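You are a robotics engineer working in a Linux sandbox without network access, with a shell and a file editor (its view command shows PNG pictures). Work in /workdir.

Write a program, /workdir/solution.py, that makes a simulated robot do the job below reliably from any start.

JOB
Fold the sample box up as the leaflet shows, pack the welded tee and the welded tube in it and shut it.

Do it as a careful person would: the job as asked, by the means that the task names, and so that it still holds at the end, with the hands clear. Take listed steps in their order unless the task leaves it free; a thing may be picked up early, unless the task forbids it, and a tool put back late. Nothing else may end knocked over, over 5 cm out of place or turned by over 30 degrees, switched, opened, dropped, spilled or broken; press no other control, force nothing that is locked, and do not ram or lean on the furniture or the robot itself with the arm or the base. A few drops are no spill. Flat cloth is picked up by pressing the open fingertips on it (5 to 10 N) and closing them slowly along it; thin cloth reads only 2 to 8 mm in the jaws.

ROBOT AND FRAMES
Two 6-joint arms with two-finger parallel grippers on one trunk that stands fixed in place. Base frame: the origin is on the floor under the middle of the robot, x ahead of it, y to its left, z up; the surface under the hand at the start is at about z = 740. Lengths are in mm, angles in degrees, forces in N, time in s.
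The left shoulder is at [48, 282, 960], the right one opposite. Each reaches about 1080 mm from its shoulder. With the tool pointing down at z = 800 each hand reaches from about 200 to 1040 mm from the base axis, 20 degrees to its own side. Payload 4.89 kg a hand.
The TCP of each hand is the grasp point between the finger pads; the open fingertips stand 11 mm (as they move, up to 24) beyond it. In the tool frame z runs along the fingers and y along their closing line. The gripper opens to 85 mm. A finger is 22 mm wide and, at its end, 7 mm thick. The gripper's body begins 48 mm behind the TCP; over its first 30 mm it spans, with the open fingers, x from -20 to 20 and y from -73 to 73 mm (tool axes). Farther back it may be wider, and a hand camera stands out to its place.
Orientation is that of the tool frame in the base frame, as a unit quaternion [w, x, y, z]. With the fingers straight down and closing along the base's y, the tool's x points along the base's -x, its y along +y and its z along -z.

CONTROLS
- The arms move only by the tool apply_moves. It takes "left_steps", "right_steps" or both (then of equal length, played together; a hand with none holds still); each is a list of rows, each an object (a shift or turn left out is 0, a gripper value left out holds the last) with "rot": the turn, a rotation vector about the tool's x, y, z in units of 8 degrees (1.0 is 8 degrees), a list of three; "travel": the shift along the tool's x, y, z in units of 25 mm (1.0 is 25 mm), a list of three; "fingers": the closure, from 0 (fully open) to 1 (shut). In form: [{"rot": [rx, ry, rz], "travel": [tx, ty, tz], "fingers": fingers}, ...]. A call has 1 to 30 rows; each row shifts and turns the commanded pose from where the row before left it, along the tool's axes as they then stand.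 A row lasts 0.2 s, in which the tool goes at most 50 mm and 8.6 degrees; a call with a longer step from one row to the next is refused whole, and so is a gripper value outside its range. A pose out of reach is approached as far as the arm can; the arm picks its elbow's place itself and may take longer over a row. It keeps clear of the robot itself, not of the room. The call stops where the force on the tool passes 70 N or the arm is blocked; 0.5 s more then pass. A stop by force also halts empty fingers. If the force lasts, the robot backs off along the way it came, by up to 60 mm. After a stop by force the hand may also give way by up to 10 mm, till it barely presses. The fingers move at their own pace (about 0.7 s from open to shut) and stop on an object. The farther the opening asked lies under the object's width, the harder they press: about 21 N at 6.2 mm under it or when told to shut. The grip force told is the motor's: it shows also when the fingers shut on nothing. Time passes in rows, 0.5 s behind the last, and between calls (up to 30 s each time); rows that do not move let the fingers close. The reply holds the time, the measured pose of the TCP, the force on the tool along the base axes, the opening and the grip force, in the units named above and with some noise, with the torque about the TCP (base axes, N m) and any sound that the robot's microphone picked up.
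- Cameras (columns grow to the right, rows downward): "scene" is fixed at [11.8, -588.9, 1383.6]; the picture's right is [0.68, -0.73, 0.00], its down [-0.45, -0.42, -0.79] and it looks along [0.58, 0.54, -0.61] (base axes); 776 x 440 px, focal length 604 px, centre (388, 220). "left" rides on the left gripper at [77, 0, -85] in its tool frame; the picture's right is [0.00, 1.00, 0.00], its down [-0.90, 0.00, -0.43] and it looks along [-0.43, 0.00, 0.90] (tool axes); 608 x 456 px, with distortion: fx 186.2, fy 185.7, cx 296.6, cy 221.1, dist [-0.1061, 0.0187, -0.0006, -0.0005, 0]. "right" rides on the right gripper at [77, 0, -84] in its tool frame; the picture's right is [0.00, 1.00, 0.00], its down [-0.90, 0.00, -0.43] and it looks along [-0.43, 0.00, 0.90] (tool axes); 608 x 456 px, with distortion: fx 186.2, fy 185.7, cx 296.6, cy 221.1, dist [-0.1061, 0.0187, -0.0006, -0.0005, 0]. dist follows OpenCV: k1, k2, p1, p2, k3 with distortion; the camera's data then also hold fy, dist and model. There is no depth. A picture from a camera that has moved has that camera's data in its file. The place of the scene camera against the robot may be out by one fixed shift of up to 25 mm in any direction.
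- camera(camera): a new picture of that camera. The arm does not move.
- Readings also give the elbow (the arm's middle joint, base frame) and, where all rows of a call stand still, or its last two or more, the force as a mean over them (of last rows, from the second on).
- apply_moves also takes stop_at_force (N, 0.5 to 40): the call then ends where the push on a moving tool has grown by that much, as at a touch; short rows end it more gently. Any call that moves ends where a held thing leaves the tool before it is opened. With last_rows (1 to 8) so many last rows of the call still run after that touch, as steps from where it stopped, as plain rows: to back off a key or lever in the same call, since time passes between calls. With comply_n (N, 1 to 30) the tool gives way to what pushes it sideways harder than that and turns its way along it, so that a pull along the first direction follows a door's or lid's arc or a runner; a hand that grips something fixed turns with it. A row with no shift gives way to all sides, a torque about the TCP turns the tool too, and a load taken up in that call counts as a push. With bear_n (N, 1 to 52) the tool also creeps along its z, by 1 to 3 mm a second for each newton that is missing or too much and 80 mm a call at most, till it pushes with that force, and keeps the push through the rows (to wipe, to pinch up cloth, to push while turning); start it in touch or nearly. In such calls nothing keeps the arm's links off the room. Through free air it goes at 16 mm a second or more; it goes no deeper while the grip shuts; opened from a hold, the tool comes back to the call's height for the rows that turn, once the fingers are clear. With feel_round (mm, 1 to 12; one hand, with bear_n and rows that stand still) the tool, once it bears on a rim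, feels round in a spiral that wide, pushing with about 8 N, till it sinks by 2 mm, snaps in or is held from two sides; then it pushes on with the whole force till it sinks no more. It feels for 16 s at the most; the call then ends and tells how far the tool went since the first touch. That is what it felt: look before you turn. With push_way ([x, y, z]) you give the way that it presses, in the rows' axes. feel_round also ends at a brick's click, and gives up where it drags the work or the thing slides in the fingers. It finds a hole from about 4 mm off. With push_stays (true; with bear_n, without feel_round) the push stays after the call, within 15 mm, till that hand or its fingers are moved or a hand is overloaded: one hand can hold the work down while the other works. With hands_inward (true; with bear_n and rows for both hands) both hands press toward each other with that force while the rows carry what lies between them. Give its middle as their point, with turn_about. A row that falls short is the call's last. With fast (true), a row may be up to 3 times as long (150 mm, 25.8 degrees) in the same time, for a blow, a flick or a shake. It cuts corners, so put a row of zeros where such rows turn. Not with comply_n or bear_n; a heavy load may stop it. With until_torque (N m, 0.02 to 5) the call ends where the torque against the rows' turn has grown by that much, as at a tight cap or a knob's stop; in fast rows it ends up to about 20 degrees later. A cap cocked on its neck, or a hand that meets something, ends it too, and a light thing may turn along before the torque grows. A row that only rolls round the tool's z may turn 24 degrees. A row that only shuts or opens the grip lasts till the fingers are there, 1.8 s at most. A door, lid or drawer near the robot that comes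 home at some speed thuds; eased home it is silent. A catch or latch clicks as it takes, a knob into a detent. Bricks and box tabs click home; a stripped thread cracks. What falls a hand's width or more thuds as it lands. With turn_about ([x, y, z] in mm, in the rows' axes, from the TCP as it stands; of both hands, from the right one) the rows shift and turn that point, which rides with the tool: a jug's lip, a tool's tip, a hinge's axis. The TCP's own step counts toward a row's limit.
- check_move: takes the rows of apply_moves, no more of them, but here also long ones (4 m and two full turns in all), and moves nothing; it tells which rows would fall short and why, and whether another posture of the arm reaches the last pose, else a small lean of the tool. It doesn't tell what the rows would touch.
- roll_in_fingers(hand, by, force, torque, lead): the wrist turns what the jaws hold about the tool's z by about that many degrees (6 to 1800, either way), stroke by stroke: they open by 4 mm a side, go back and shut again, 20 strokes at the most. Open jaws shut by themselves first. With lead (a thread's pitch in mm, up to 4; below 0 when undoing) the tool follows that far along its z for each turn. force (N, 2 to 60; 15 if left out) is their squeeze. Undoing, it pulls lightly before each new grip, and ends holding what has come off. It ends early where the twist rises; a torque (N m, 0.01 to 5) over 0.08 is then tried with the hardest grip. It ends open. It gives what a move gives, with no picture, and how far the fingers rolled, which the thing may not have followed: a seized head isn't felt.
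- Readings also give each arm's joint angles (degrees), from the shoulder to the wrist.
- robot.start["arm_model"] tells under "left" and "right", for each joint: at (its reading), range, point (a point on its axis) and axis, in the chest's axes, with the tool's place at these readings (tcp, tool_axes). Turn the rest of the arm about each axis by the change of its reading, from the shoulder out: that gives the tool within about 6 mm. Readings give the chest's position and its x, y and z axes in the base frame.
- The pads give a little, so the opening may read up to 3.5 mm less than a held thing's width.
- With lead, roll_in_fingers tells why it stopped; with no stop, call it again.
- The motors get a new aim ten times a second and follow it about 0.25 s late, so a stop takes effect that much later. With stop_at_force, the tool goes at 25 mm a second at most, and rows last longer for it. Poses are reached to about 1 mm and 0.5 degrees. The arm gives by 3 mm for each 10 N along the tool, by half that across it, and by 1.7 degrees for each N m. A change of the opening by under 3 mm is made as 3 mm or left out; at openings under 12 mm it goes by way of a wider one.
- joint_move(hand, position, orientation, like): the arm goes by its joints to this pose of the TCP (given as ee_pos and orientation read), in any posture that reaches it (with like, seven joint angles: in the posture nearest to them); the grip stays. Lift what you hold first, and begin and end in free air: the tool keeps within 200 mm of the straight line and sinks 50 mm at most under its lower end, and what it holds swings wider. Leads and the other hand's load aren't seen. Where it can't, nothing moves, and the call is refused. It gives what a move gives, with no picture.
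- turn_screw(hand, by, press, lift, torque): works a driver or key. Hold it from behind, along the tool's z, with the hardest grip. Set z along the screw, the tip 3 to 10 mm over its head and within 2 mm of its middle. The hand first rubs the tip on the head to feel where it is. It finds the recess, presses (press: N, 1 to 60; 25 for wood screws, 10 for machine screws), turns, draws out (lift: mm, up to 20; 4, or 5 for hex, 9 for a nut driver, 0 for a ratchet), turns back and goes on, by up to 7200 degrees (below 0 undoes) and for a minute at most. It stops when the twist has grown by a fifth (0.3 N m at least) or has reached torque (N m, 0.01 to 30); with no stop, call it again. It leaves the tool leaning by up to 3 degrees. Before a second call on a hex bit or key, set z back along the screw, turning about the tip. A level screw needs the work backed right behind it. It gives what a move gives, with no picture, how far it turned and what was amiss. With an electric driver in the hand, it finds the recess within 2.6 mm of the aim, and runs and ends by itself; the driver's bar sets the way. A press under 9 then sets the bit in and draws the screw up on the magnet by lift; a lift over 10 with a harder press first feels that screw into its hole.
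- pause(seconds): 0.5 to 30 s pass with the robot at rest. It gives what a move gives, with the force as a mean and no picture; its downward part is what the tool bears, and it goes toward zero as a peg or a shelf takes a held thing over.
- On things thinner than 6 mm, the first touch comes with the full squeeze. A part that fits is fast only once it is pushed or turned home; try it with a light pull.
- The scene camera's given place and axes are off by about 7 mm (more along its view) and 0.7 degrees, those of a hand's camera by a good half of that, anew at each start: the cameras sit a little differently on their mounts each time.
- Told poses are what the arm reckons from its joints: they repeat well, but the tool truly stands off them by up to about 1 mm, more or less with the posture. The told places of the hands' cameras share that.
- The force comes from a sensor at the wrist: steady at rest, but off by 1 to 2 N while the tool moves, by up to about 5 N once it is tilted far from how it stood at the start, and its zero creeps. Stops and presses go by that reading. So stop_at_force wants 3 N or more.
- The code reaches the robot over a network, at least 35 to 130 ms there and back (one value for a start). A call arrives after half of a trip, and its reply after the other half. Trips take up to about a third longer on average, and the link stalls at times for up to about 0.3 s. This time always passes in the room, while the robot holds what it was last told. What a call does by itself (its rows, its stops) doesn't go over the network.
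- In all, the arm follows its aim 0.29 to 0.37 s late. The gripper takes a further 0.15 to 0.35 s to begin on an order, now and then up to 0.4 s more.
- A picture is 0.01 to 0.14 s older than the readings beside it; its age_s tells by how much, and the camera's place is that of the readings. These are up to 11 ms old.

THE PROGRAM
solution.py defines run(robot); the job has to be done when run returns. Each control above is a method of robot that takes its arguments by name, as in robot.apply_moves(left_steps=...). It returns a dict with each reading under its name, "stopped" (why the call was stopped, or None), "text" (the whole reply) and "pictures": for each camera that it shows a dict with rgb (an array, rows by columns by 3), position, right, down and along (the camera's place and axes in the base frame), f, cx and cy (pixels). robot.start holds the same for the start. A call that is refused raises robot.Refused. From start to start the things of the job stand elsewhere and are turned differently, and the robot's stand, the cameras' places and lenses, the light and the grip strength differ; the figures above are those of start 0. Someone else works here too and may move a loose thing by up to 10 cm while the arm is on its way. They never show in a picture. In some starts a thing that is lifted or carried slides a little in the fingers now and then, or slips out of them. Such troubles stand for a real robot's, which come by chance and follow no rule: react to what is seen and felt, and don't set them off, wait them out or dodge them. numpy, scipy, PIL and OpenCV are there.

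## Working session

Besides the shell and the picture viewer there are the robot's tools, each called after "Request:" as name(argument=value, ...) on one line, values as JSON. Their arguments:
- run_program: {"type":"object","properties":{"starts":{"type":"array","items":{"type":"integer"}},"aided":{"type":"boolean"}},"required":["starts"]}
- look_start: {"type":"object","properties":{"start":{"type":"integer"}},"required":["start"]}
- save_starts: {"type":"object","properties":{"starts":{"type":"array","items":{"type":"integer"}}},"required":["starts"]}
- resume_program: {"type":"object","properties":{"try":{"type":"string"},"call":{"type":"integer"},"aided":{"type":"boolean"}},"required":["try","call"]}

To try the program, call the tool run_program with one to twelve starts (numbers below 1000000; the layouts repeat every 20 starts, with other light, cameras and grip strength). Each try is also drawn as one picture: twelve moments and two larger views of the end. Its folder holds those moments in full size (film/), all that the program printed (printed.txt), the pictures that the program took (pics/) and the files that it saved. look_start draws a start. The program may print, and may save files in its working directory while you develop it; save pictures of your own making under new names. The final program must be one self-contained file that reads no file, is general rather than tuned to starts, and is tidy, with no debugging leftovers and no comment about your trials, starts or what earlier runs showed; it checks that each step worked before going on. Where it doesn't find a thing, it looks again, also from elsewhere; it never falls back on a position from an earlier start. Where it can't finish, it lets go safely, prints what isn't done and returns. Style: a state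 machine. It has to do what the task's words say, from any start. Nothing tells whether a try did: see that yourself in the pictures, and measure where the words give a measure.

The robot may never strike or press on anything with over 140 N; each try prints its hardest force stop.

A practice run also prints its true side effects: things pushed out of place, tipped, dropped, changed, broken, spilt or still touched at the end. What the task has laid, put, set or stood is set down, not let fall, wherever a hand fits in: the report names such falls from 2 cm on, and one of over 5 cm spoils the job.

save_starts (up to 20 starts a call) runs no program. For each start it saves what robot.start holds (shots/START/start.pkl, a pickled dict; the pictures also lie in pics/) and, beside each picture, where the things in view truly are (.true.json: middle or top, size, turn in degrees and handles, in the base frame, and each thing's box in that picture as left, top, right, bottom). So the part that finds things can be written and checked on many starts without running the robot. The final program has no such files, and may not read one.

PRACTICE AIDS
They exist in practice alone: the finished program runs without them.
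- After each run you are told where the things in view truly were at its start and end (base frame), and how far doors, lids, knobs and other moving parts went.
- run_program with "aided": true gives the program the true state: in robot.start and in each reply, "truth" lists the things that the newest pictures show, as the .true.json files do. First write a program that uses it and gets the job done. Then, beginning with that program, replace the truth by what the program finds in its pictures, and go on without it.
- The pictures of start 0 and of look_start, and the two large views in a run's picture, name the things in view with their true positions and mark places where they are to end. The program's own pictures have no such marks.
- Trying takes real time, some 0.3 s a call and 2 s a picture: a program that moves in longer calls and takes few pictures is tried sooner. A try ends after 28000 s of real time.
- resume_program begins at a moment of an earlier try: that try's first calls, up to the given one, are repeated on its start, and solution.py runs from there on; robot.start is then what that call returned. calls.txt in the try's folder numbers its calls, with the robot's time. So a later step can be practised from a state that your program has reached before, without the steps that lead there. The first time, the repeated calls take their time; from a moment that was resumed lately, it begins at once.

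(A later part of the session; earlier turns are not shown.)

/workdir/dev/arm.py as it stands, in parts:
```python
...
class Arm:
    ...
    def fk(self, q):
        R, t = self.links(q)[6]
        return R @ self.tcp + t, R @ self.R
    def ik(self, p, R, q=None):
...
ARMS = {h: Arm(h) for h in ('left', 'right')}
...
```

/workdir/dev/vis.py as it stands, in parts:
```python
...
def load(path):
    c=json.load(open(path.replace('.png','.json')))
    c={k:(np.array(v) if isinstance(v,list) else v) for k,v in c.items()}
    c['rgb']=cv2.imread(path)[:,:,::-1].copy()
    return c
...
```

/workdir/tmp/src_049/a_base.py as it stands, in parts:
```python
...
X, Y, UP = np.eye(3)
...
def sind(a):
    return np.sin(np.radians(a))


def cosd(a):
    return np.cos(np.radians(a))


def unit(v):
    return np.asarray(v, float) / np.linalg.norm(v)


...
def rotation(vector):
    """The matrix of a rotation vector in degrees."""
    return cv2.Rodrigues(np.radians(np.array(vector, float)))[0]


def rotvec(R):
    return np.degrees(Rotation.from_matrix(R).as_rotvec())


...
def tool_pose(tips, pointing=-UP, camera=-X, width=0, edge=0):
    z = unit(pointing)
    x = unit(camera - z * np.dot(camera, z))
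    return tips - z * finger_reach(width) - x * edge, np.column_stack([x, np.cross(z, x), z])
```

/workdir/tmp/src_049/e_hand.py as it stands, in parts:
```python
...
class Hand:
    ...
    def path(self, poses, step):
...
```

Request:
run_program(starts=[103,119,106,109,110,117,118], aided=true)

```text
start 103: the program ran to its end; ended at 1124 s after 459 calls; force stops 0; side effects: none; picture: runs/050_start103/film.png
truly, at the start (base frame, mm): sample box middle [468.0, -41.0, 741.0], turned 17.0 degrees; welded tee middle [327.0, -296.0, 750.0], turned 152.0 degrees; sample box inside top [468.0, -40.0, 743.0], turned 17.0 degrees; welded tube middle [574.0, 280.0, 750.0], turned 84.0 degrees; leaflet middle [727.0, 2.0, 873.0], turned -89.0 degrees; sample box right back ear middle [549.0, 93.0, 742.0], turned to 0.0 degrees (shut 90.0, open 0.0); sample box right lid wing middle [509.0, 191.0, 741.0], turned to 0.0 degrees (shut 90.0, open 0.0); sample box inner wall middle [515.0, -196.0, 741.0], turned to -0.0 degrees (shut 90.0, open 0.0); sample box wall top middle [507.0, -170.0, 741.0], turned to -0.0 degrees (shut 90.0, open 0.0); sample box front wall middle [499.0, -143.0, 741.0], turned to -0.0 degrees (shut 90.0, open 0.0); sample box right side middle [580.0, -8.0, 741.0], turned to 0.0 degrees (shut 90.0, open 0.0); sample box left front ear middle [388.0, -178.0, 742.0], turned to 0.0 degrees (shut 90.0, open 0.0); sample box right front ear middle [610.0, -111.0, 741.0], turned to -0.0 degrees (shut 90.0, open 0.0); sample box back wall middle [438.0, 60.0, 741.0], turned to -0.0 degrees (shut 90.0, open 0.0); sample box lid middle [408.0, 157.0, 741.0], turned to 0.0 degrees (shut 90.0, open 0.0); sample box left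 side middle [357.0, -75.0, 742.0], turned to -0.0 degrees (shut 90.0, open 0.0)
truly, at the end (base frame, mm): sample box inside top [424.0, -34.0, 743.0], turned 1.0 degrees; sample box wall top middle [425.0, -115.0, 791.0], turned to 88.8 degrees (shut 90.0, open 0.0); sample box front wall middle [425.0, -118.0, 766.0], turned to 89.4 degrees (shut 90.0, open 0.0); sample box inner wall middle [425.0, -111.0, 767.0], turned to 90.3 degrees (shut 90.0, open 0.0); sample box lid flap middle [425.0, -106.0, 767.0], turned to 86.0 degrees (shut 90.0, open 0.0); sample box lid middle [423.0, -29.0, 789.0], turned to 93.7 degrees (shut 90.0, open 0.0); sample box right side middle [515.0, -34.0, 766.0], turned to 89.5 degrees (shut 90.0, open 0.0); sample box left lid wing middle [341.0, -33.0, 770.0], turned to 102.6 degrees (shut 90.0, open 0.0); sample box left side middle [332.0, -38.0, 766.0], turned to 89.5 degrees (shut 90.0, open 0.0); sample box back wall middle [422.0, 47.0, 766.0], turned to 87.6 degrees (shut 90.0, open 0.0); leaflet middle [727.0, 2.0, 873.0], turned -89.0 degrees; yellow plug middle [443.0, 626.0, 748.0], turned -90.0 degrees
truly, parts that move: sample box right back ear turns from 90 (shut) to 0 (open) degrees: 0 at the start, -68.5 to 155.3 on the way, 89.4 at the end; sample box right lid wing turns from 90 (shut) to 0 (open) degrees: 0 at the start, -0.5 to 172 on the way, 102.5 at the end; sample box inner wall turns from 90 (shut) to 0 (open) degrees: -0 at the start, -5.9 to 109 on the way, 90.3 at the end; sample box wall top turns from 90 (shut) to 0 (open) degrees: -0 at the start, -0 to 97.8 on the way, 88.8 at the end; sample box front wall turns from 90 (shut) to 0 (open) degrees: -0 at the start, -0.2 to 90.6 on the way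, 89.4 at the end; sample box right side turns from 90 (shut) to 0 (open) degrees: 0 at the start, 0 to 157.7 on the way, 89.5 at the end; sample box left front ear turns from 90 (shut) to 0 (open) degrees: 0 at the start, -66.4 to 159.6 on the way, 89.6 at the end; sample box right front ear turns from 90 (shut) to 0 (open) degrees: -0 at the start, -68.5 to 156.7 on the way, 89.6 at the end
The box is folded, packed and shut.

start 119: the program ran to its end; ended at 201 s after 113 calls; force stops 0; side effects: none; picture: runs/050_start119/film.png
truly, at the start (base frame, mm): sample box middle [428.0, 109.0, 741.0], turned 22.0 degrees; welded tee middle [576.0, -271.0, 750.0], turned 50.0 degrees; sample box inside top [428.0, 111.0, 743.0], turned 22.0 degrees; welded tube middle [515.0, 446.0, 750.0], turned -58.0 degrees; sample box inner wall middle [489.0, -41.0, 741.0], turned to -0.0 degrees (shut 90.0, open 0.0); sample box wall top middle [478.0, -15.0, 741.0], turned to -0.0 degrees (shut 90.0, open 0.0); sample box front wall middle [468.0, 11.0, 741.0], turned to -0.0 degrees (shut 90.0, open 0.0); sample box right lid wing middle [448.0, 344.0, 741.0], turned to 0.0 degrees (shut 90.0, open 0.0); sample box right front ear middle [576.0, 53.0, 741.0], turned to -0.0 degrees (shut 90.0, open 0.0); leaflet middle [710.0, 145.0, 873.0], turned -91.0 degrees; sample box right back ear middle [497.0, 251.0, 741.0], turned to 0.0 degrees (shut 90.0, open 0.0); sample box left front ear middle [361.0, -34.0, 741.0], turned to -0.0 degrees (shut 90.0, open 0.0); sample box right side middle [536.0, 153.0, 741.0], turned to 0.0 degrees (shut 90.0, open 0.0); yellow plug middle [443.0, 676.0, 748.0], turned -90.0 degrees; sample box lid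 middle [351.0, 302.0, 741.0], turned to -0.0 degrees (shut 90.0, open 0.0); sample box lid flap middle [315.0, 391.0, 741.0], turned to 0.0 degrees (shut 90.0, open 0.0)
truly, at the end (base frame, mm): sample box middle [419.0, 110.0, 741.0], turned 22.0 degrees; welded tee middle [576.0, -271.0, 750.0], turned 50.0 degrees; sample box inside top [418.0, 111.0, 743.0], turned 22.0 degrees; welded tube middle [326.0, -261.0, 750.0], turned 0.0 degrees; sample box lid flap middle [307.0, 392.0, 741.0], turned to 0.0 degrees (shut 90.0, open 0.0); sample box lid middle [342.0, 302.0, 742.0], turned to -0.0 degrees (shut 90.0, open 0.0); sample box front wall middle [458.0, 11.0, 742.0], turned to 0.3 degrees (shut 90.0, open 0.0); sample box wall top middle [468.0, -15.0, 742.0], turned to -0.0 degrees (shut 90.0, open 0.0); sample box right lid wing middle [440.0, 344.0, 742.0], turned to 0.0 degrees (shut 90.0, open 0.0); sample box left lid wing middle [243.0, 266.0, 742.0], turned to 0.0 degrees (shut 90.0, open 0.0); sample box inner wall middle [478.0, -41.0, 742.0], turned to -0.0 degrees (shut 90.0, open 0.0); sample box left side middle [311.0, 67.0, 742.0], turned to 0.2 degrees (shut 90.0, open 0.0); sample box right side middle [527.0, 152.0, 742.0], turned to 0.1 degrees (shut 90.0, open 0.0); sample box left front ear middle [350.0, -33.0, 742.0], turned to 0.2 degrees (shut 90.0, open 0.0); sample box right front ear middle [566.0, 52.0, 742.0], turned to 0.2 degrees (shut 90.0, open 0.0); sample box back wall middle [380.0, 208.0, 742.0], turned to 0.0 degrees (shut 90.0, open 0.0)
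truly, parts that move: sample box inner wall turns from 90 (shut) to 0 (open) degrees: -0 at the start, -0 to -0 on the way, -0 at the end; sample box wall top turns from 90 (shut) to 0 (open) degrees: -0 at the start, -0 to -0 on the way, -0 at the end; sample box front wall turns from 90 (shut) to 0 (open) degrees: -0 at the start, -0 to 0.4 on the way, 0.3 at the end; sample box right lid wing turns from 90 (shut) to 0 (open) degrees: 0 at the start, 0 to 0 on the way, 0 at the end; sample box right front ear turns from 90 (shut) to 0 (open) degrees: -0 at the start, -0 to 0.2 on the way, 0.2 at the end; sample box right back ear turns from 90 (shut) to 0 (open) degrees: 0 at the start, 0 to 0.2 on the way, 0.2 at the end; sample box left front ear turns from 90 (shut) to 0 (open) degrees: -0 at the start, -0 to 0.2 on the way, 0.2 at the end; sample box right side turns from 90 (shut) to 0 (open) degrees: 0 at the start, 0 to 0.1 on the way, 0.1 at the end
Could not make room for the folding: the fingers did not come down on the card as expected.
Could not make room for the folding: the fingers did not come down on the card as expected.
Could not make room for the folding: the fingers did not come down on the card as expected.

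start 106: the program ran to its end; ended at 1092 s after 419 calls; force stops 0; side effects: none; picture: runs/050_start106/film.png
truly, at the start (base frame, mm): sample box middle [478.0, -121.0, 741.0], turned 3.0 degrees; welded tee middle [617.0, -493.0, 750.0], turned -148.0 degrees; sample box inside top [478.0, -120.0, 743.0], turned 3.0 degrees; welded tube middle [467.0, 309.0, 750.0], turned 88.0 degrees; sample box right lid wing middle [572.0, 94.0, 741.0], turned to 0.0 degrees (shut 90.0, open 0.0); sample box lid middle [467.0, 86.0, 741.0], turned to 0.0 degrees (shut 90.0, open 0.0); sample box lid flap middle [462.0, 182.0, 741.0], turned to 0.0 degrees (shut 90.0, open 0.0); sample box inner wall middle [486.0, -283.0, 741.0], turned to 0.0 degrees (shut 90.0, open 0.0); sample box right back ear middle [588.0, -10.0, 741.0], turned to 0.0 degrees (shut 90.0, open 0.0); sample box back wall middle [472.0, -15.0, 741.0], turned to -0.0 degrees (shut 90.0, open 0.0); sample box wall top middle [485.0, -255.0, 741.0], turned to -0.0 degrees (shut 90.0, open 0.0); sample box front wall middle [483.0, -228.0, 741.0], turned to -0.0 degrees (shut 90.0, open 0.0); sample box left lid wing middle [361.0, 83.0, 741.0], turned to 0.0 degrees (shut 90.0, open 0.0); sample box right front ear middle [599.0, -223.0, 741.0], turned to -0.0 degrees (shut 90.0, open 0.0); sample box left front ear middle [367.0, -235.0, 741.0], turned to -0.0 degrees (shut 90.0, open 0.0); sample box left back ear middle [356.0, -22.0, 741.0], turned to 0.0 degrees (shut 90.0, open 0.0)
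truly, at the end (base frame, mm): sample box inside top [476.0, -33.0, 743.0], turned 1.0 degrees; sample box wall top middle [477.0, -113.0, 791.0], turned to 89.8 degrees (shut 90.0, open 0.0); sample box front wall middle [477.0, -116.0, 766.0], turned to 89.4 degrees (shut 90.0, open 0.0); sample box inner wall middle [477.0, -109.0, 766.0], turned to 89.4 degrees (shut 90.0, open 0.0); sample box lid flap middle [477.0, -105.0, 767.0], turned to 85.9 degrees (shut 90.0, open 0.0); sample box lid middle [476.0, -28.0, 789.0], turned to 93.8 degrees (shut 90.0, open 0.0); sample box right side middle [568.0, -34.0, 766.0], turned to 89.7 degrees (shut 90.0, open 0.0); sample box left lid wing middle [393.0, -31.0, 770.0], turned to 102.4 degrees (shut 90.0, open 0.0); sample box left side middle [384.0, -35.0, 766.0], turned to 89.5 degrees (shut 90.0, open 0.0); leaflet middle [759.0, -122.0, 873.0], turned -90.0 degrees; sample box back wall middle [475.0, 48.0, 766.0], turned to 87.6 degrees (shut 90.0, open 0.0); yellow plug middle [493.0, 527.0, 748.0], turned -90.0 degrees
truly, parts that move: sample box right lid wing turns from 90 (shut) to 0 (open) degrees: 0 at the start, -0.2 to 172 on the way, 102.5 at the end; sample box lid turns from 90 (shut) to 0 (open) degrees: 0 at the start, -0.3 to 93.8 on the way, 93.8 at the end; sample box lid flap turns from 90 (shut) to 0 (open) degrees: 0 at the start, -3 to 99.8 on the way, 85.9 at the end; sample box inner wall turns from 90 (shut) to 0 (open) degrees: 0 at the start, -3.4 to 108.2 on the way, 89.4 at the end; sample box right back ear turns from 90 (shut) to 0 (open) degrees: 0 at the start, -68.3 to 159.5 on the way, 89.4 at the end; sample box back wall turns from 90 (shut) to 0 (open) degrees: -0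 at the start, -0 to 90.2 on the way, 87.6 at the end; sample box wall top turns from 90 (shut) to 0 (open) degrees: -0 at the start, -0 to 97.6 on the way, 89.8 at the end; sample box front wall turns from 90 (shut) to 0 (open) degrees: -0 at the start, -0.3 to 90.5 on the way, 89.4 at the end
The box is folded, packed and shut.

start 109: the program ran to its end; ended at 1168 s after 479 calls; force stops 0; side effects: none; picture: runs/050_start109/film.png
truly, at the start (base frame, mm): sample box middle [527.0, -54.0, 741.0], turned -15.0 degrees; welded tee middle [608.0, -318.0, 750.0], turned -58.0 degrees; sample box inside top [528.0, -52.0, 743.0], turned -15.0 degrees; welded tube middle [560.0, 356.0, 750.0], turned 169.0 degrees; sample box right front ear middle [611.0, -188.0, 741.0], turned to -0.0 degrees (shut 90.0, open 0.0); sample box inner wall middle [485.0, -210.0, 741.0], turned to 0.0 degrees (shut 90.0, open 0.0); sample box wall top middle [492.0, -184.0, 741.0], turned to -0.0 degrees (shut 90.0, open 0.0); sample box front wall middle [500.0, -157.0, 741.0], turned to -0.0 degrees (shut 90.0, open 0.0); sample box lid flap middle [606.0, 239.0, 741.0], turned to 0.0 degrees (shut 90.0, open 0.0); sample box right lid wing middle [684.0, 122.0, 741.0], turned to 0.0 degrees (shut 90.0, open 0.0); sample box right side middle [639.0, -84.0, 741.0], turned to 0.0 degrees (shut 90.0, open 0.0); sample box lid middle [581.0, 146.0, 741.0], turned to 0.0 degrees (shut 90.0, open 0.0); leaflet middle [818.0, -101.0, 873.0], turned -86.0 degrees; sample box left front ear middle [387.0, -128.0, 741.0], turned to -0.0 degrees (shut 90.0, open 0.0); sample box left lid wing middle [480.0, 177.0, 741.0], turned to 0.0 degrees (shut 90.0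, open 0.0); yellow plug middle [543.0, 577.0, 748.0], turned -90.0 degrees
truly, at the end (base frame, mm): sample box inside top [526.0, -37.0, 743.0], turned -1.0 degrees; sample box wall top middle [524.0, -118.0, 790.0], turned to 91.5 degrees (shut 90.0, open 0.0); sample box front wall middle [524.0, -121.0, 766.0], turned to 89.4 degrees (shut 90.0, open 0.0); sample box inner wall middle [524.0, -114.0, 766.0], turned to 87.6 degrees (shut 90.0, open 0.0); sample box lid flap middle [524.0, -109.0, 766.0], turned to 85.8 degrees (shut 90.0, open 0.0); sample box lid middle [526.0, -32.0, 788.0], turned to 93.9 degrees (shut 90.0, open 0.0); sample box right side middle [617.0, -41.0, 766.0], turned to 89.5 degrees (shut 90.0, open 0.0); sample box left lid wing middle [443.0, -33.0, 770.0], turned to 102.4 degrees (shut 90.0, open 0.0); sample box left side middle [434.0, -37.0, 766.0], turned to 89.5 degrees (shut 90.0, open 0.0); sample box back wall middle [527.0, 44.0, 766.0], turned to 87.6 degrees (shut 90.0, open 0.0); leaflet middle [818.0, -101.0, 873.0], turned -86.0 degrees; yellow plug middle [543.0, 577.0, 748.0], turned -90.0 degrees
truly, parts that move: sample box right front ear turns from 90 (shut) to 0 (open) degrees: -0 at the start, -68.4 to 155.3 on the way, 89.6 at the end; sample box inner wall turns from 90 (shut) to 0 (open) degrees: 0 at the start, -4.4 to 108.7 on the way, 87.6 at the end; sample box wall top turns from 90 (shut) to 0 (open) degrees: -0 at the start, -0 to 98.4 on the way, 91.5 at the end; sample box front wall turns from 90 (shut) to 0 (open) degrees: -0 at the start, -0.2 to 90.6 on the way, 89.4 at the end; sample box lid flap turns from 90 (shut) to 0 (open) degrees: 0 at the start, -5.7 to 98.1 on the way, 85.8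 at the end; sample box right lid wing turns from 90 (shut) to 0 (open) degrees: 0 at the start, 0 to 172 on the way, 102.6 at the end; sample box right side turns from 90 (shut) to 0 (open) degrees: 0 at the start, 0 to 157.6 on the way, 89.5 at the end; sample box lid turns from 90 (shut) to 0 (open) degrees: 0 at the start, -0.3 to 93.9 on the way, 93.9 at the end
Could not make room for the folding: the tee is not between the fingers.
The box is folded, packed and shut.

start 110: the program ran to its end; ended at 1111 s after 452 calls; force stops 0; side effects: none; picture: runs/050_start110/film.png
truly, at the start (base frame, mm): sample box middle [431.0, -48.0, 741.0], turned 10.0 degrees; welded tee middle [561.0, -343.0, 750.0], turned -175.0 degrees; sample box inside top [431.0, -46.0, 743.0], turned 10.0 degrees; welded tube middle [441.0, 414.0, 750.0], turned 70.0 degrees; leaflet middle [753.0, 26.0, 873.0], turned -96.0 degrees; sample box right lid wing middle [497.0, 178.0, 741.0], turned to 0.0 degrees (shut 90.0, open 0.0); sample box inner wall middle [460.0, -207.0, 741.0], turned to -0.0 degrees (shut 90.0, open 0.0); sample box right back ear middle [526.0, 77.0, 741.0], turned to 0.0 degrees (shut 90.0, open 0.0); sample box right front ear middle [565.0, -132.0, 741.0], turned to -0.0 degrees (shut 90.0, open 0.0); sample box wall top middle [455.0, -180.0, 741.0], turned to -0.0 degrees (shut 90.0, open 0.0); sample box front wall middle [450.0, -152.0, 741.0], turned to -0.0 degrees (shut 90.0, open 0.0); sample box lid flap middle [376.0, 251.0, 741.0], turned to 0.0 degrees (shut 90.0, open 0.0); sample box lid middle [394.0, 156.0, 741.0], turned to -0.0 degrees (shut 90.0, open 0.0)
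truly, at the end (base frame, mm): sample box inside top [475.0, -32.0, 743.0], turned 0.0 degrees; sample box wall top middle [475.0, -113.0, 790.0], turned to 92.1 degrees (shut 90.0, open 0.0); sample box front wall middle [475.0, -116.0, 766.0], turned to 89.4 degrees (shut 90.0, open 0.0); sample box inner wall middle [475.0, -109.0, 766.0], turned to 87.1 degrees (shut 90.0, open 0.0); sample box lid flap middle [475.0, -104.0, 767.0], turned to 86.0 degrees (shut 90.0, open 0.0); sample box lid middle [475.0, -27.0, 789.0], turned to 93.7 degrees (shut 90.0, open 0.0); sample box right side middle [567.0, -35.0, 766.0], turned to 89.5 degrees (shut 90.0, open 0.0); sample box left lid wing middle [392.0, -29.0, 770.0], turned to 102.6 degrees (shut 90.0, open 0.0); sample box left side middle [383.0, -33.0, 766.0], turned to 89.5 degrees (shut 90.0, open 0.0); sample box back wall middle [476.0, 49.0, 766.0], turned to 87.6 degrees (shut 90.0, open 0.0); leaflet middle [753.0, 26.0, 873.0], turned -96.0 degrees
truly, parts that move: sample box right lid wing turns from 90 (shut) to 0 (open) degrees: 0 at the start, 0 to 172 on the way, 102.5 at the end; sample box inner wall turns from 90 (shut) to 0 (open) degrees: -0 at the start, -6 to 108.5 on the way, 87.1 at the end; sample box right back ear turns from 90 (shut) to 0 (open) degrees: 0 at the start, -68.4 to 158.1 on the way, 89.4 at the end; sample box right front ear turns from 90 (shut) to 0 (open) degrees: -0 at the start, -68.4 to 157.4 on the way, 89.6 at the end; sample box wall top turns from 90 (shut) to 0 (open) degrees: -0 at the start, -0 to 98.5 on the way, 92.1 at the end; sample box front wall turns from 90 (shut) to 0 (open) degrees: -0 at the start, -0.2 to 90.7 on the way, 89.4 at the end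; sample box lid flap turns from 90 (shut) to 0 (open) degrees: 0 at the start, -1.8 to 100.3 on the way, 86 at the end; sample box lid turns from 90 (shut) to 0 (open) degrees: -0 at the start, -0.3 to 93.7 on the way, 93.7 at the end
Could not pack the tee and the tube: the tee is not between the fingers.
The box is folded, packed and shut.

start 117: the program ran to its end; ended at 1033 s after 427 calls; force stops 0; side effects: none; picture: runs/050_start117/film.png
truly, at the start (base frame, mm): sample box middle [468.0, -58.0, 741.0], turned -13.0 degrees; welded tee middle [469.0, -381.0, 750.0], turned -105.0 degrees; sample box inside top [468.0, -56.0, 743.0], turned -13.0 degrees; welded tube middle [551.0, 345.0, 750.0], turned -148.0 degrees; sample box lid middle [515.0, 144.0, 741.0], turned to 0.0 degrees (shut 90.0, open 0.0); sample box right lid wing middle [619.0, 124.0, 741.0], turned to 0.0 degrees (shut 90.0, open 0.0); sample box lid flap middle [536.0, 238.0, 741.0], turned to 0.0 degrees (shut 90.0, open 0.0); sample box back wall middle [492.0, 46.0, 741.0], turned to -0.0 degrees (shut 90.0, open 0.0); sample box left lid wing middle [412.0, 171.0, 741.0], turned to 0.0 degrees (shut 90.0, open 0.0); sample box right front ear middle [557.0, -188.0, 741.0], turned to -0.0 degrees (shut 90.0, open 0.0); sample box right back ear middle [605.0, 19.0, 741.0], turned to 0.0 degrees (shut 90.0, open 0.0); sample box left back ear middle [379.0, 72.0, 741.0], turned to 0.0 degrees (shut 90.0, open 0.0); leaflet middle [768.0, -7.0, 873.0], turned -93.0 degrees; sample box right side middle [581.0, -84.0, 741.0], turned to 0.0 degrees (shut 90.0, open 0.0); sample box left side middle [355.0, -31.0, 741.0], turned to 0.0 degrees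 (shut 90.0, open 0.0); sample box inner wall middle [432.0, -215.0, 741.0], turned to 0.0 degrees (shut 90.0, open 0.0)
truly, at the end (base frame, mm): sample box inside top [476.0, -36.0, 743.0], turned -1.0 degrees; sample box wall top middle [475.0, -117.0, 791.0], turned to 88.7 degrees (shut 90.0, open 0.0); sample box front wall middle [475.0, -120.0, 766.0], turned to 89.4 degrees (shut 90.0, open 0.0); sample box inner wall middle [475.0, -113.0, 767.0], turned to 90.5 degrees (shut 90.0, open 0.0); sample box lid flap middle [475.0, -108.0, 767.0], turned to 85.9 degrees (shut 90.0, open 0.0); sample box lid middle [476.0, -31.0, 789.0], turned to 93.8 degrees (shut 90.0, open 0.0); sample box right side middle [568.0, -39.0, 766.0], turned to 89.5 degrees (shut 90.0, open 0.0); sample box left lid wing middle [393.0, -33.0, 770.0], turned to 102.5 degrees (shut 90.0, open 0.0); sample box left side middle [384.0, -37.0, 766.0], turned to 89.5 degrees (shut 90.0, open 0.0); sample box back wall middle [477.0, 45.0, 766.0], turned to 87.6 degrees (shut 90.0, open 0.0); leaflet middle [768.0, -7.0, 873.0], turned -93.0 degrees; yellow plug middle [493.0, 577.0, 748.0], turned -90.0 degrees
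truly, parts that move: sample box lid turns from 90 (shut) to 0 (open) degrees: 0 at the start, -0.3 to 93.8 on the way, 93.8 at the end; sample box right lid wing turns from 90 (shut) to 0 (open) degrees: 0 at the start, 0 to 172 on the way, 102.5 at the end; sample box lid flap turns from 90 (shut) to 0 (open) degrees: 0 at the start, -3.8 to 98.5 on the way, 85.9 at the end; sample box back wall turns from 90 (shut) to 0 (open) degrees: -0 at the start, -0 to 90.5 on the way, 87.6 at the end; sample box left lid wing turns from 90 (shut) to 0 (open) degrees: 0 at the start, 0 to 172 on the way, 102.5 at the end; sample box right front ear turns from 90 (shut) to 0 (open) degrees: -0 at the start, -62.8 to 155 on the way, 89.6 at the end; sample box right back ear turns from 90 (shut) to 0 (open) degrees: 0 at the start, -62.8 to 157.3 on the way, 89.4 at the end; sample box left back ear turns from 90 (shut) to 0 (open) degrees: 0 at the start, -68 to 156 on the way, 89.4 at the end
The box is folded, packed and shut.

start 118: the program ran to its end; ended at 1210 s after 472 calls; force stops 0; side effects: none; picture: runs/050_start118/film.png
truly, at the start (base frame, mm): sample box middle [394.0, 18.0, 741.0], turned 17.0 degrees; welded tee middle [628.0, -315.0, 750.0], turned -76.0 degrees; sample box inside top [394.0, 20.0, 743.0], turned 17.0 degrees; welded tube middle [455.0, 382.0, 750.0], turned -95.0 degrees; leaflet middle [707.0, 61.0, 873.0], turned -88.0 degrees; sample box inner wall middle [440.0, -137.0, 741.0], turned to -0.0 degrees (shut 90.0, open 0.0); sample box wall top middle [433.0, -110.0, 741.0], turned to -0.0 degrees (shut 90.0, open 0.0); sample box right front ear middle [536.0, -52.0, 741.0], turned to -0.0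 degrees (shut 90.0, open 0.0); sample box front wall middle [425.0, -84.0, 741.0], turned to -0.0 degrees (shut 90.0, open 0.0); sample box right back ear middle [475.0, 153.0, 741.0], turned to 0.0 degrees (shut 90.0, open 0.0); sample box right lid wing middle [436.0, 250.0, 741.0], turned to 0.0 degrees (shut 90.0, open 0.0); sample box right side middle [506.0, 51.0, 741.0], turned to 0.0 degrees (shut 90.0, open 0.0); sample box left front ear middle [314.0, -118.0, 741.0], turned to -0.0 degrees (shut 90.0, open 0.0); sample box lid middle [335.0, 217.0, 741.0], turned to -0.0 degrees (shut 90.0, open 0.0); sample box back wall middle [364.0, 120.0, 741.0], turned to -0.0 degrees (shut 90.0, open 0.0); sample box lid flap middle [308.0, 309.0, 741.0], turned to 0.0 degrees (shut 90.0, open 0.0)
truly, at the end (base frame, mm): sample box middle [430.0, -7.0, 741.0], turned -5.0 degrees; sample box inside top [430.0, -6.0, 743.0], turned -5.0 degrees; sample box wall top middle [424.0, -86.0, 791.0], turned to 90.4 degrees (shut 90.0, open 0.0); sample box front wall middle [423.0, -89.0, 766.0], turned to 89.4 degrees (shut 90.0, open 0.0); sample box inner wall middle [424.0, -82.0, 766.0], turned to 88.8 degrees (shut 90.0, open 0.0); sample box lid flap middle [424.0, -77.0, 766.0], turned to 85.7 degrees (shut 90.0, open 0.0); sample box left front ear middle [361.0, -80.0, 766.0], turned to 89.6 degrees (shut 90.0, open 0.0); sample box lid middle [430.0, 0.0, 788.0], turned to 94.0 degrees (shut 90.0, open 0.0); sample box right side middle [521.0, -15.0, 766.0], turned to 89.5 degrees (shut 90.0, open 0.0); sample box left lid wing middle [348.0, 4.0, 770.0], turned to 102.5 degrees (shut 90.0, open 0.0); sample box left side middle [339.0, 0.0, 766.0],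 turned to 89.5 degrees (shut 90.0, open 0.0); sample box back wall middle [437.0, 75.0, 766.0], turned to 87.6 degrees (shut 90.0, open 0.0); leaflet middle [707.0, 61.0, 873.0], turned -88.0 degrees
truly, parts that move: sample box inner wall turns from 90 (shut) to 0 (open) degrees: -0 at the start, -4.2 to 110.2 on the way, 88.8 at the end; sample box wall top turns from 90 (shut) to 0 (open) degrees: -0 at the start, -0 to 98.1 on the way, 90.4 at the end; sample box right front ear turns from 90 (shut) to 0 (open) degrees: -0 at the start, -68.6 to 157.8 on the way, 89.6 at the end; sample box front wall turns from 90 (shut) to 0 (open) degrees: -0 at the start, -0.2 to 90.7 on the way, 89.4 at the end; sample box right back ear turns from 90 (shut) to 0 (open) degrees: 0 at the start, -68.6 to 156 on the way, 89.4 at the end; sample box right lid wing turns from 90 (shut) to 0 (open) degrees: 0 at the start, 0 to 172 on the way, 102.5 at the end; sample box right side turns from 90 (shut) to 0 (open) degrees: 0 at the start, 0 to 157.7 on the way, 89.5 at the end; sample box left front ear turns from 90 (shut) to 0 (open) degrees: -0 at the start, -67.8 to 159.5 on the way, 89.6 at the end
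Could not bend the lid's wings in: wing and lid were not both between the fingers.
The box is folded, packed and shut.
```

```bash
cd /workdir; grep -B14 -A2 -m1 "TROUBLE" runs/050_start119/log.txt | cut -c1-150;  grep -B3 "TROUBLE" runs/050_start119/log.txt | tail -9 | cut -c1-150; for s in 109 110; do echo; grep -B5 -A12 "TROUBLE" runs/050_start$s/log.txt | cut -c1-130 | grep -v "pause\|retreat"; done
```

```text
#59 109s press_flat.touch r tip 1 1 4 F 0 0 1 w70 oF 0 1 0 |  ['stopped in row 4 (right hand): the force on the tool changed by as muc']
#60 111s press_flat.bear r tip 0 1 3 F -1 -2 15 w71 oF -0 0 0 |  
#61 113s slide.bear r tip -8 5 3 F 6 -3 14 w72 oF 0 0 0 | @420,110,741/22/0 
#62 114s slide.release r tip 0 1 13 F -0 0 -0 w69 oF 0 1 0 | @418,110,741/22/0 ['stopped in row 4 (right hand): the held thing left the tool; the comm
#63 115s slide.release r tip 3 -0 22 F -1 -0 -0 w69 oF -0 1 0 |  
#64 116s release.fly r tip 4 -0 112 F 0 -0 -0 w69 oF -0 1 0 |  
#65 119s hop.fly r tip -64 -253 171 F -0 -0 0 w85 oF 0 0 0 |  
#66 119s look F q0.98 418,108/21.6 x+0.3 y-1.7 yaw-0.4 
#67 121s hop.fly l tip 127 230 171 F -0 0 0 w85 oF -0 0 -0 |  
#68 124s press_flat.fly r tip 0 -40 15 F -1 -0 0 w0 oF -0 -0 0 |  
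#69 125s press_flat.touch r tip -0 -40 3 F 0 0 2 w0 oF 0 0 0 |  ['stopped in row 4 (right hand): the force on the tool changed by as muc']
#70 127s press_flat.bear r tip -0 -40 3 F -1 -1 5 w0 oF -0 -0 0 |  
#71 129s press_flat.fly l tip -1 261 16 F -0 0 0 w0 oF -1 -1 6 |  
#72 130s press_flat.touch l tip -0 261 9 F 0 0 0 w0 oF -1 -1 6 |  
#72 TROUBLE the fingers did not come down on the card as expected
#73 pause | 
#74 133s retreat.grip l tip -0 261 9 F -0 0 1 w14 oF -1 -1 6 |  
#87 158s press_flat.fly l tip -1 259 16 F -0 0 0 w0 oF -1 -1 6 |  
#88 158s press_flat.fly l tip 1 259 15 F 0 -0 0 w0 oF -1 -1 6 |  
#89 159s press_flat.touch l tip 0 260 9 F 0 -0 0 w0 oF -1 -1 6 | @418,111,741/22/0 
#89 TROUBLE the fingers did not come down on the card as expected
--
#103 184s press_flat.bear r tip -0 -39 3 F -1 -1 6 w0 oF 0 -0 0 |  
#104 186s press_flat.fly l tip -1 260 15 F 0 -0 0 w0 oF -3 -0 7 |  
#105 188s press_flat.touch l tip -0 260 8 F 0 -0 0 w0 oF -1 -1 6 |  
#105 TROUBLE the fingers did not come down on the card as expected

#35 56s hop.fly r tip 125 -240 131 F 1 0 0 w85 oF 0 -0 -0 |  
#36 part tee m0.99 608 -317 122 err 0 1 0
#37 60s pick.fly r tip 147 -234 45 F 1 -0 1 w56 oF -0 0 -0 | tee@552,-325,750/-59/0 
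#38 62s pick.touch r tip 147 -234 11 F 1 0 1 w56 oF -0 -0 -0 |  
#39 65s pick.grip r tip 147 -234 6 F 1 0 0 w0 oF -0 -0 -0 |  
#39 TROUBLE the tee is not between the fingers
== clear #44 73s
#45 77s hop.fly r tip 62 -138 171 F 1 0 0 w85 oF 0 -0 -0 |  
#46 77s look F q0.99 526,-54/-14.9 x-1.0 y+0.1 yaw+0.1 
#47 80s hop.fly r tip 96 -264 170 F 0 1 -0 w85 oF -0 -0 0 |  
#49 82s hop.fly r tip 94 -255 131 F 1 0 0 w85 oF 0 -0 0 |  
#50 part tee m0.99 551 -324 121 err -1 1 -0
#51 85s pick.fly r tip 93 -254 45 F 1 -0 1 w56 oF 0 -0 0 |  

#383 959s hop.fly r tip 64 -310 130 F 1 -1 1 w85 oF 1 -0 0 |  
#384 part tee m0.99 561 -342 4 err -0 1 -1
#385 961s pick.fly r tip 87 -309 45 F 1 0 0 w56 oF 1 -0 1 | tee@604,-350,750/-176/0 
#386 963s pick.touch r tip 87 -309 10 F 1 0 0 w56 oF 1 -0 1 | tee@632,-355,750/-177/0 
#387 966s pick.grip r tip 87 -309 5 F 1 -0 0 w0 oF 1 -0 1 |  
#387 TROUBLE the tee is not between the fingers
== pack #392 974s
#393 977s hop.fly r tip 28 -149 170 F 1 -0 0 w85 oF 0 -1 0 |  
#395 977s look FB q0.84 475,-32/-0.3 x+0.4 y+1.0 yaw-0.3 back=39(40) lid=34(32) flap=53(53)
#396 980s hop.fly r tip 63 -310 130 F 1 -0 0 w85 oF 0 -1 0 |  
#397 part tee m0.99 633 -354 3 err 1 1 -0
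#398 984s pick.fly r tip 159 -321 45 F 0 0 0 w56 oF 0 -0 0 |  
#399 987s pick.touch r tip 159 -321 11 F 1 0 -0 w56 oF 0 -0 0 |  
```

```bash
cd /workdir; awk '/== wings/{f=1} /== flap/{f=0} f' runs/050_start118/log.txt | cut -c1-150 | grep -v "hop.fly\|release\|retreat" | head -90
```

```text
== wings #296 759s
#298 759s look FB q0.83 420,1/0.5 x-0.5 y+0.4 yaw-0.5 back=47(48) lid=39(37) flap=6(9)
#299 766s hold.fly r tip -0 -21 70 F -1 1 -2 w68 oF 1 -1 0 |  
#300 770s hold.touch r tip -0 -21 9 F -1 1 1 w68 oF 0 -1 0 |  ['stopped in row 14 (right hand): the force on the tool changed by as mu']
#301 772s hold.bear r tip 1 -21 8 F -4 2 36 w72 oF 0 -1 0 |  
#302 774s twist_wing.fly l tip -116 129 215 F 1 -1 0 w70 oF -4 3 39 |  
#303 778s slip_in.touch l tip -116 125 150 F 0 -1 -0 w70 oF -3 3 39 |  
#304 781s pinch.grip l tip -116 124 142 F -1 -2 0 w3 oF -3 2 39 |  
#305 786s bend_wing.twist_wing l tip -79 97 143 F 4 -3 -2 w3 oF -3 2 39 | lid=39 flap=0 wing-=104 
#306 pause | 
#307 792s bend_wing.twist_wing l tip -102 99 143 F 1 -2 -1 w3 oF -3 3 39 | flap=7 wing-=60 
#308 794s twist_wing.grip l tip -102 100 144 F 0 -0 -0 w22 oF -3 2 39 | lid=37 
#309 797s bend_wing.twist_wing l tip -103 110 273 F 0 -1 -1 w22 oF -3 2 39 | back=46 
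#310 800s squeeze_wing.fly l tip -138 116 142 F 1 -2 -0 w40 oF -3 2 39 |  
#311 803s bend_wing.squeeze_wing l tip -100 116 142 F -2 -1 0 w40 oF -3 2 39 | wing-=88 
#312 804s bend_wing.squeeze_wing l tip -93 114 142 F -10 0 2 w40 oF -1 1 40 | wing-=94 @422,1,741/0/0 
#313 807s squeeze_wing.grip l tip -93 114 141 F -8 -0 2 w28 oF -1 1 40 | lid=45 @423,1,741/0/0 
#314 808s bend_wing.squeeze_wing l tip -83 117 141 F -13 1 2 w28 oF 1 4 38 | wing-=98 @428,1,741/-3/0 
#315 811s squeeze_wing.grip l tip -82 116 142 F -10 0 1 w0 oF 2 4 40 | back=44 lid=50 wing-=86 @429,2,741/-4/0 
#316 pause | wing-=81 @430,2,741/-4/0
#317 825s squeeze_wing.grip l tip -82 116 143 F -5 -0 1 w36 oF 2 2 40 | back=53 lid=48 wing-=73 @430,1,741/-4/0 
#318 828s bend_wing.squeeze_wing l tip -128 116 142 F 1 -1 0 w36 oF 2 2 40 | back=49 lid=37 wing-=59 
#319 830s bend_wing.squeeze_wing l tip -128 125 267 F 0 -2 0 w36 oF 2 2 40 |  
#319 TROUBLE wing and lid were not both between the fingers
#320 pause | 
#322 pause | 
== wings #325 840s
#329 849s look FB q0.80 427,-4/-4.2 x-0.4 y+0.1 yaw-0.2 back=46(47) lid=38(36) flap=5(7) wing-=58(59)
#330 854s hold.fly r tip 1 -21 70 F -1 -0 -1 w68 oF 0 -0 -0 |  
#331 858s hold.touch r tip 1 -21 9 F -1 1 1 w68 oF 1 -0 0 |  ['stopped in row 14 (right hand): the force on the tool changed by as mu']
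#332 860s hold.bear r tip 2 -21 8 F -3 3 36 w72 oF 1 -1 -0 |  
#333 864s twist_wing.fly l tip -101 111 217 F 0 -0 0 w70 oF -5 3 40 |  
#334 867s slip_in.touch l tip -101 105 152 F 1 -1 1 w70 oF -4 2 40 | @427,-5,741/-4/0 
#335 870s pinch.grip l tip -101 104 144 F 3 -1 2 w3 oF -4 2 40 |  
#336 875s bend_wing.twist_wing l tip -80 101 144 F -0 -0 0 w3 oF -4 2 40 | flap=-3 wing-=104 
#337 pause | 
#338 882s bend_wing.twist_wing l tip -100 103 144 F 1 -1 1 w3 oF -4 2 39 | flap=4 wing-=60 @428,-5,741/-4/0 
#339 884s twist_wing.grip l tip -100 103 145 F 0 -0 0 w22 oF -4 2 40 |  
#340 886s bend_wing.twist_wing l tip -100 116 273 F 1 -0 0 w22 oF -4 2 39 | back=47 
#341 890s squeeze_wing.fly l tip -137 119 142 F 0 -1 -0 w40 oF -4 2 40 |  
#342 892s bend_wing.squeeze_wing l tip -97 119 142 F -2 -1 -1 w40 oF -4 1 40 | wing-=91 
#343 894s bend_wing.squeeze_wing l tip -90 116 142 F -3 -1 -1 w40 oF -4 1 39 | wing-=103 
#344 896s squeeze_wing.grip l tip -89 116 142 F -1 -1 0 w28 oF -3 1 39 | wing-=106 
#345 897s bend_wing.squeeze_wing l tip -78 119 142 F -4 -1 0 w28 oF -3 1 39 | wing-=126 
#346 900s squeeze_wing.grip l tip -77 120 142 F -3 1 3 w6 oF -3 1 39 | lid=40 wing-=172 
#347 pause | @429,-5,741/-4/0
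#348 913s squeeze_wing.grip l tip -77 119 143 F 0 -1 0 w36 oF -3 0 39 | lid=36 wing-=124 
#349 915s bend_wing.squeeze_wing l tip -127 118 141 F 1 -1 0 w36 oF -3 0 39 | back=45 wing-=103 
#350 918s bend_wing.squeeze_wing l tip -126 132 267 F 1 -1 0 w36 oF -3 0 39 |  
#358 932s look FB q0.78 427,-4/-4.5 x-1.7 y+1.0 yaw-0.5 back=44(45) lid=34(36) flap=16(5) wing-=102(103)
#360 932s look FB q0.78 427,-4/-4.5 x-1.7 y+1.1 yaw-0.5 back=44(45) lid=34(36) flap=21(5)
#361 939s hold.fly r tip 0 -20 71 F -2 -0 -1 w68 oF 1 -1 -0 |  
#362 943s hold.touch r tip 1 -20 9 F -0 1 -0 w68 oF 1 -1 0 |  ['stopped in row 14 (right hand): the force on the tool changed by as mu']
#363 945s hold.bear r tip 1 -20 8 F -4 -0 38 w72 oF 1 -1 0 |  
#364 947s twist_wing.fly l tip 115 155 211 F 1 -0 0 w70 oF -5 2 41 |  
#365 948s twist_wing.fly l tip 115 155 210 F 1 -0 0 w70 oF -5 2 41 |  
#366 952s slip_in.touch l tip 115 141 147 F 1 -1 0 w70 oF -4 3 41 |  
#367 954s pinch.grip l tip 115 139 138 F 1 -1 0 w3 oF -4 2 40 |  
#368 959s bend_wing.twist_wing l tip 81 112 144 F 6 -1 1 w3 oF -5 1 41 | flap=-6 wing+=105 @429,-6,741/-4/0 
#369 pause | 
#370 966s bend_wing.twist_wing l tip 101 116 143 F -0 -0 2 w3 oF -5 1 41 | flap=1 wing+=61 
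#371 968s twist_wing.grip l tip 101 116 144 F 1 -1 -0 w22 oF -5 1 41 |  
#372 972s bend_wing.twist_wing l tip 102 142 269 F 1 -1 0 w22 oF -4 1 41 |  
#373 975s squeeze_wing.fly l tip 139 131 140 F 0 -0 0 w40 oF -4 1 40 |  
#374 976s squeeze_wing.fly l tip 137 130 140 F 0 -0 1 w40 oF -4 1 41 |  
#375 978s bend_wing.squeeze_wing l tip 98 131 140 F 3 -0 0 w40 oF -4 1 41 | wing+=94 
#376 980s bend_wing.squeeze_wing l tip 90 129 141 F 4 -0 -1 w40 oF -4 1 41 | lid=34 wing+=106 
#377 982s squeeze_wing.grip l tip 89 129 140 F 4 -0 1 w29 oF -5 1 41 | lid=37 wing+=112 
#378 984s bend_wing.squeeze_wing l tip 80 130 140 F 4 -1 -1 w28 oF -4 1 41 | lid=35 wing+=128 ['stopped in row 4 (left hand): the held thing left the 
#379 985s bend_wing.squeeze_wing l tip 79 131 140 F 5 -1 -1 w28 oF -4 1 40 |  
#380 988s squeeze_wing.grip l tip 78 132 141 F 2 2 2 w6 oF -4 1 41 | flap=3 wing+=172 
#381 pause | 
#382 1002s squeeze_wing.grip l tip 79 133 142 F 1 -1 0 w36 oF -4 -0 41 | lid=33 wing+=126 
#383 1004s bend_wing.squeeze_wing l tip 128 131 139 F 1 -0 0 w36 oF -4 -0 40 | back=42 wing+=103 
#384 1007s bend_wing.squeeze_wing l tip 128 157 264 F 1 -0 -0 w36 oF -4 0 40 |  
#391 1019s look FB q0.85 428,-5/-4.5 x-1.1 y+1.3 yaw-0.5 back=41(42) lid=34(33) flap=21(3) wing+=100(103)
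```

```bash
cd /workdir; sed -n '84,92p' runs/050_start119/calls.txt | cut -c1-260; ls dev; sed -n 1,60p dev/dry.py | cut -c1-200
```

```text
84 152.4 s apply_moves
85 153.9 s apply_moves
86 155.4 s apply_moves
87 157.6 s apply_moves
88 158.4 s apply_moves
89 159.4 s apply_moves
90 160.4 s pause
91 162.5 s apply_moves
92 164.5 s apply_moves
arm.py
b.sh
base.py
core.py
dbg.py
dry.py
e1.py
e10.py
e11.py
e12.py
e13.py
e14.py
e15.py
e16.py
e17.py
e18.py
e19.py
e2.py
e20.py
e21.py
e22.py
e23.py
e24.py
e3.py
e4.py
e5.py
e6.py
e7.py
e8.py
e9.py
ed.py
l.sh
mk.sh
mont.py
off.py
parts_test.py
r.sh
show.py
spy.py
v1.py
v2.py
v3.py
v4.py
vis.py
x.py
"""Kinematic dry run of the folds: joint limits and clearances for a box place."""
import sys; sys.path.insert(0, '/workdir/dev')
from off import *
import arm, off
class Dry:
    def __init__(self, edge):
        self.q = {h: arm.ARMS[h].q0.copy() for h in arm.ARMS}; self.w = {h: 85. for h in self.q}
        self.P = {h: arm.ARMS[h].fk(self.q[h]) for h in self.q}; self.stat = {}; self.tag = ''; self.edge = edge
        self.start = self.reply(); self.cl = {h: self.cloud(h) for h in self.q}
    def cloud(self, h): return arm.ARMS[h].cloud(self.q[h], self.w[h])
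    def reply(self, stopped=None):
        r = {'stopped': stopped}
        for h, (p, R) in self.P.items():
            r[h + '_ee_pos'] = p; r[h + '_orientation'] = np.roll(Rotation.from_matrix(R).as_quat(), 1); r[h + '_gripper_width'] = max(3, self.w[h])
        return r
    def pause(self, seconds): return self.reply()
    def note(self, k, v):
        if v < self.stat.get(k, (1e9,))[0]: self.stat[k] = (v, self.tag)
    def apply_moves(self, **kw):
        h = 'left' if 'left_steps' in kw else 'right'; rows = kw[h + '_steps']; A = arm.ARMS[h]
        if 'stop_at_force' in kw: rows = rows[:-max(1, int(5.5 / (25 * np.linalg.norm(rows[0]['travel']))))]
        for i, r in enumerate(rows):
            p, R = self.P[h]; self.P[h] = p + R @ r['travel'] * 25, R @ rotation(np.array(r['rot']) * 8)
            if 'fingers' in r: self.w[h] = 85 * (1 - r['fingers'])
            if i % 3 and i < len(rows) - 1: continue
            q = A.ik(*self.P[h], self.q[h])
            if q is None: self.note(h[0] + 'reach', -1); continue
            self.q[h] = q; d = np.degrees(q)
            self.note(h[0] + 'elb', 155 - abs(d[2])); self.note(h[0] + 'str', abs(d[2])); self.note(h[0] + 'j6', 175 - abs(d[5])); self.note('lim', A.margin(q))
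            a, g = self.cl[h] = self.cloud(h); o = np.vstack(self.cl['left' if h == 'right' else 'right']); m = np.vstack([a, g])
            self.note('arms', arm.gap(m[::2], o[::2])); self.note('table', (a[:, 2] - a[:, 3]).min() - 740)
            low = m[m[:, 2] - m[:, 3] < 1005]
            self.note('leaf', ((self.edge + 360 - low[:, 0]) * 0.906 + (low[:, 2] - 740) * 0.423 - low[:, 3]).min())
        return self.reply('force' if 'stop_at_force' in kw else None)
def study(edge, cy, yaw=0):
    r = Dry(edge); B, F = Hand(r, 'left'), Hand(r, 'right'); box = Box(edge + 165, cy, yaw, 1)
    def do(f, h, *a):
        r.tag = f.__name__ + str([x for x in a if isinstance(x, int)][:2])
        try: f(h, *a)
        except Trouble as e: print(r.tag, e)
    def wait(h, y, z=170): r.tag = 'wait%d' % y; h.fly(box.pose([35, y, z], width=85), width=85)
    wait(F, -230); wait(B, 150)
    for s in (-1, 1):
        do(hold, F, box, np.array([-13. * s, -35, 3]), 30, 40); do(scoop, B, box, np.array([140 * s, 10, 0]), s * X, 49, 32, Y)
        wait(B, 150); do(bend_side, B, box, s); wait(B, 150); do(release, F)
    do(hold, F, box, np.array([0., -5, 3]), 30, 20)
    for s in (1, -1): do(bend_ear, B, box, s, 1)
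    wait(B, 150); do(release, F); wait(F, -230)
    do(hold, B, box, np.array([0., 25, 3]), -30, 40)
    for s in (1, -1): do(bend_ear, F, box, s, -1)
    wait(F, -200); do(scoop, F, box, np.array([0, -184, 0]), -Y, 51, 37); wait(F, -200)
    for f in (raise_front, crease_front, roll_front, seat_front): do(f, F, box)
    wait(F, -200); do(release, B); wait(B, 250)
    do(hold, F, box, np.array([0., -30, 3]), 30, 40); do(scoop, B, box, np.array([0, 323.6, 0]), Y, 193, 104); wait(B, 250)
    do(raise_back, B, box); box.state.update(back=48, lid=39, flap=5)
    for s in (-1, 1): do(twist_wing, B, box, s); do(squeeze_wing, B, box, s)
    do(bend_flap, B, box); box.state.update(back=43, lid=33, flap=54)
    wait(B, 250, 280); do(release, F); do(hold, F, box, np.array([0, -78.5, 52]), 45, 20)
    do(lower_lid, B, box); do(tilt_lid, B, box, 40); do(tuck_flap, F, box); do(tilt_lid, B, box, 22)
    return r.stat
```

```bash
cd /workdir; cat > tmp/k1.py <<'E'
import sys; sys.path.insert(0,'/workdir/dev')
from off import *
import arm
A=arm.ARMS['left']
for w in (0,56):
  for (x,y) in ((320,351),(330,351),(345,311),(327,296),(290,420),(270,420),(290,300),(270,200)):
    out=[]
    for lean in (0,10,20,30):
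        d=unit([x-60,y-420,0]); p,R=tool_pose(np.array([x,y,743.]),-UP*cosd(lean)-d*sind(lean),-X,w)
        q=A.q0.copy(); p0,R0=A.fk(q)
        for t in np.linspace(0,1,12):
            q2=A.ik(p0+(p-p0)*t,R0@rotation(rotvec(R0.T@R)*t),q); q=q if q2 is None else q2
        out.append('%.0f'%np.degrees(q[2]) if q2 is not None else '-')
    print(w,x,y,'r%.0f'%np.hypot(x-60,y-420),out)
E
python3 tmp/k1.py; sed -n 1,25p dev/arm.py | cut -c1-170; python3 - <<'E'
import pickle
s=pickle.load(open('/workdir/shots/19/start.pkl','rb'))
for j in s['arm_model']['left']['joints'] if 'joints' in s['arm_model']['left'] else [s['arm_model']['left']]: print(j)
E
```

```text
0 320 351 r269 ['161', '153', '145', '138']
0 330 351 r279 ['159', '151', '143', '136']
0 345 311 r305 ['155', '147', '139', '132']
0 327 296 r294 ['157', '149', '141', '133']
0 290 420 r230 ['167', '159', '151', '144']
0 270 420 r210 ['170', '162', '154', '147']
0 290 300 r259 ['162', '154', '146', '139']
0 270 200 r304 ['155', '147', '139', '132']
56 320 351 r269 ['161', '153', '145', '138']
56 330 351 r279 ['159', '151', '144', '136']
56 345 311 r305 ['155', '147', '140', '132']
56 327 296 r294 ['157', '149', '141', '134']
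56 290 420 r230 ['167', '159', '151', '144']
56 270 420 r210 ['170', '162', '155', '147']
56 290 300 r259 ['162', '154', '147', '140']
56 270 200 r304 ['155', '147', '140', '132']
"""Offline model of the two arms: kinematics and rough shapes (as point clouds with radii)."""
import numpy as np, pickle
from scipy.spatial.transform import Rotation as Rot
_d = pickle.load(open('/workdir/shots/0/start.pkl', 'rb'))
AM = _d['arm_model']; CH = np.array([0, 0, 960.])
IDX = [0, 1, 3, 4, 5, 6]
def rotm(a, t):
    K = np.array([[0, -a[2], a[1]], [a[2], 0, -a[0]], [-a[1], a[0], 0]])
    return np.eye(3) + np.sin(t) * K + (1 - np.cos(t)) * K @ K
def seg(a, b, r, n=None):
    a = np.array(a, float); b = np.array(b, float)
    n = n or max(2, int(np.linalg.norm(b - a) / (0.35 * r)) + 1)
    return np.c_[np.linspace(a, b, n), np.full(n, r)]
def reach(w): return np.sqrt(57.15 ** 2 - (w / 2 - 4.9) ** 2) - 32.9
def hand_cloud(w):
    """Tool-frame spheres of the gripper."""
    t = reach(w); out = []
    for s in (-1, 1):
        for x in (-7.5, 0, 7.5):
            out.append(seg([x, s * (w / 2 + 3.5), t - 3.5], [x, s * (w / 2 + 3.5), t - 36], 3.5, 10))
        for x in (-8, 8):
            out.append(seg([x, s * (w / 2 + 8), t - 40], [x, s * (w / 2 + 20), t - 55], 6, 4))
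            ky, kz = 55 + 13 * w / 85, -62 - 22 * w / 85
            out.append(seg([x, s * (w / 2 + 20), t - 55], [x, s * ky, kz], 7, 8))
            out.append(seg([x, s * ky, kz], [x, s * 31, -88], 7, 5))
{'at': [-21.36, -0.83, 0.0, 106.36, 105.56, 90.01, -21.34], 'range': [[-170.0, 170.0], [-95.0, 112.0], [0.0, 0.0], [2.0, 164.0], [-66.0, 273.0], [-170.0, 170.0], [-175.0, 175.0]], 'point': [[60.0, 420.0, 0.0], [110.3, 291.5, 0.0], [110.3, 291.5, 0.0], [56.8, 411.2, 425.0], [408.6, 548.8, 320.0], [454.8, 430.5, 320.0], [548.0, 467.0, 220.0]], 'axis': [[0.0, 0.0, -1.0], [-0.3643, 0.9313, 0.0], [0.0, 0.0, 0.0], [-0.3643, 0.9313, 0.0], [0.3643, -0.9313, 0.0], [0.9313, 0.3643, 0.0004], [-0.0003, -0.0003, 1.0]], 'slides': [False, False, False, False, False, False, False], 'tcp': [548.0, 467.0, 78.0], 'tool_axes': [[-1.0, -0.0004, -0.0003], [-0.0004, 1.0, 0.0003], [0.0003, 0.0003, -1.0]]}
```

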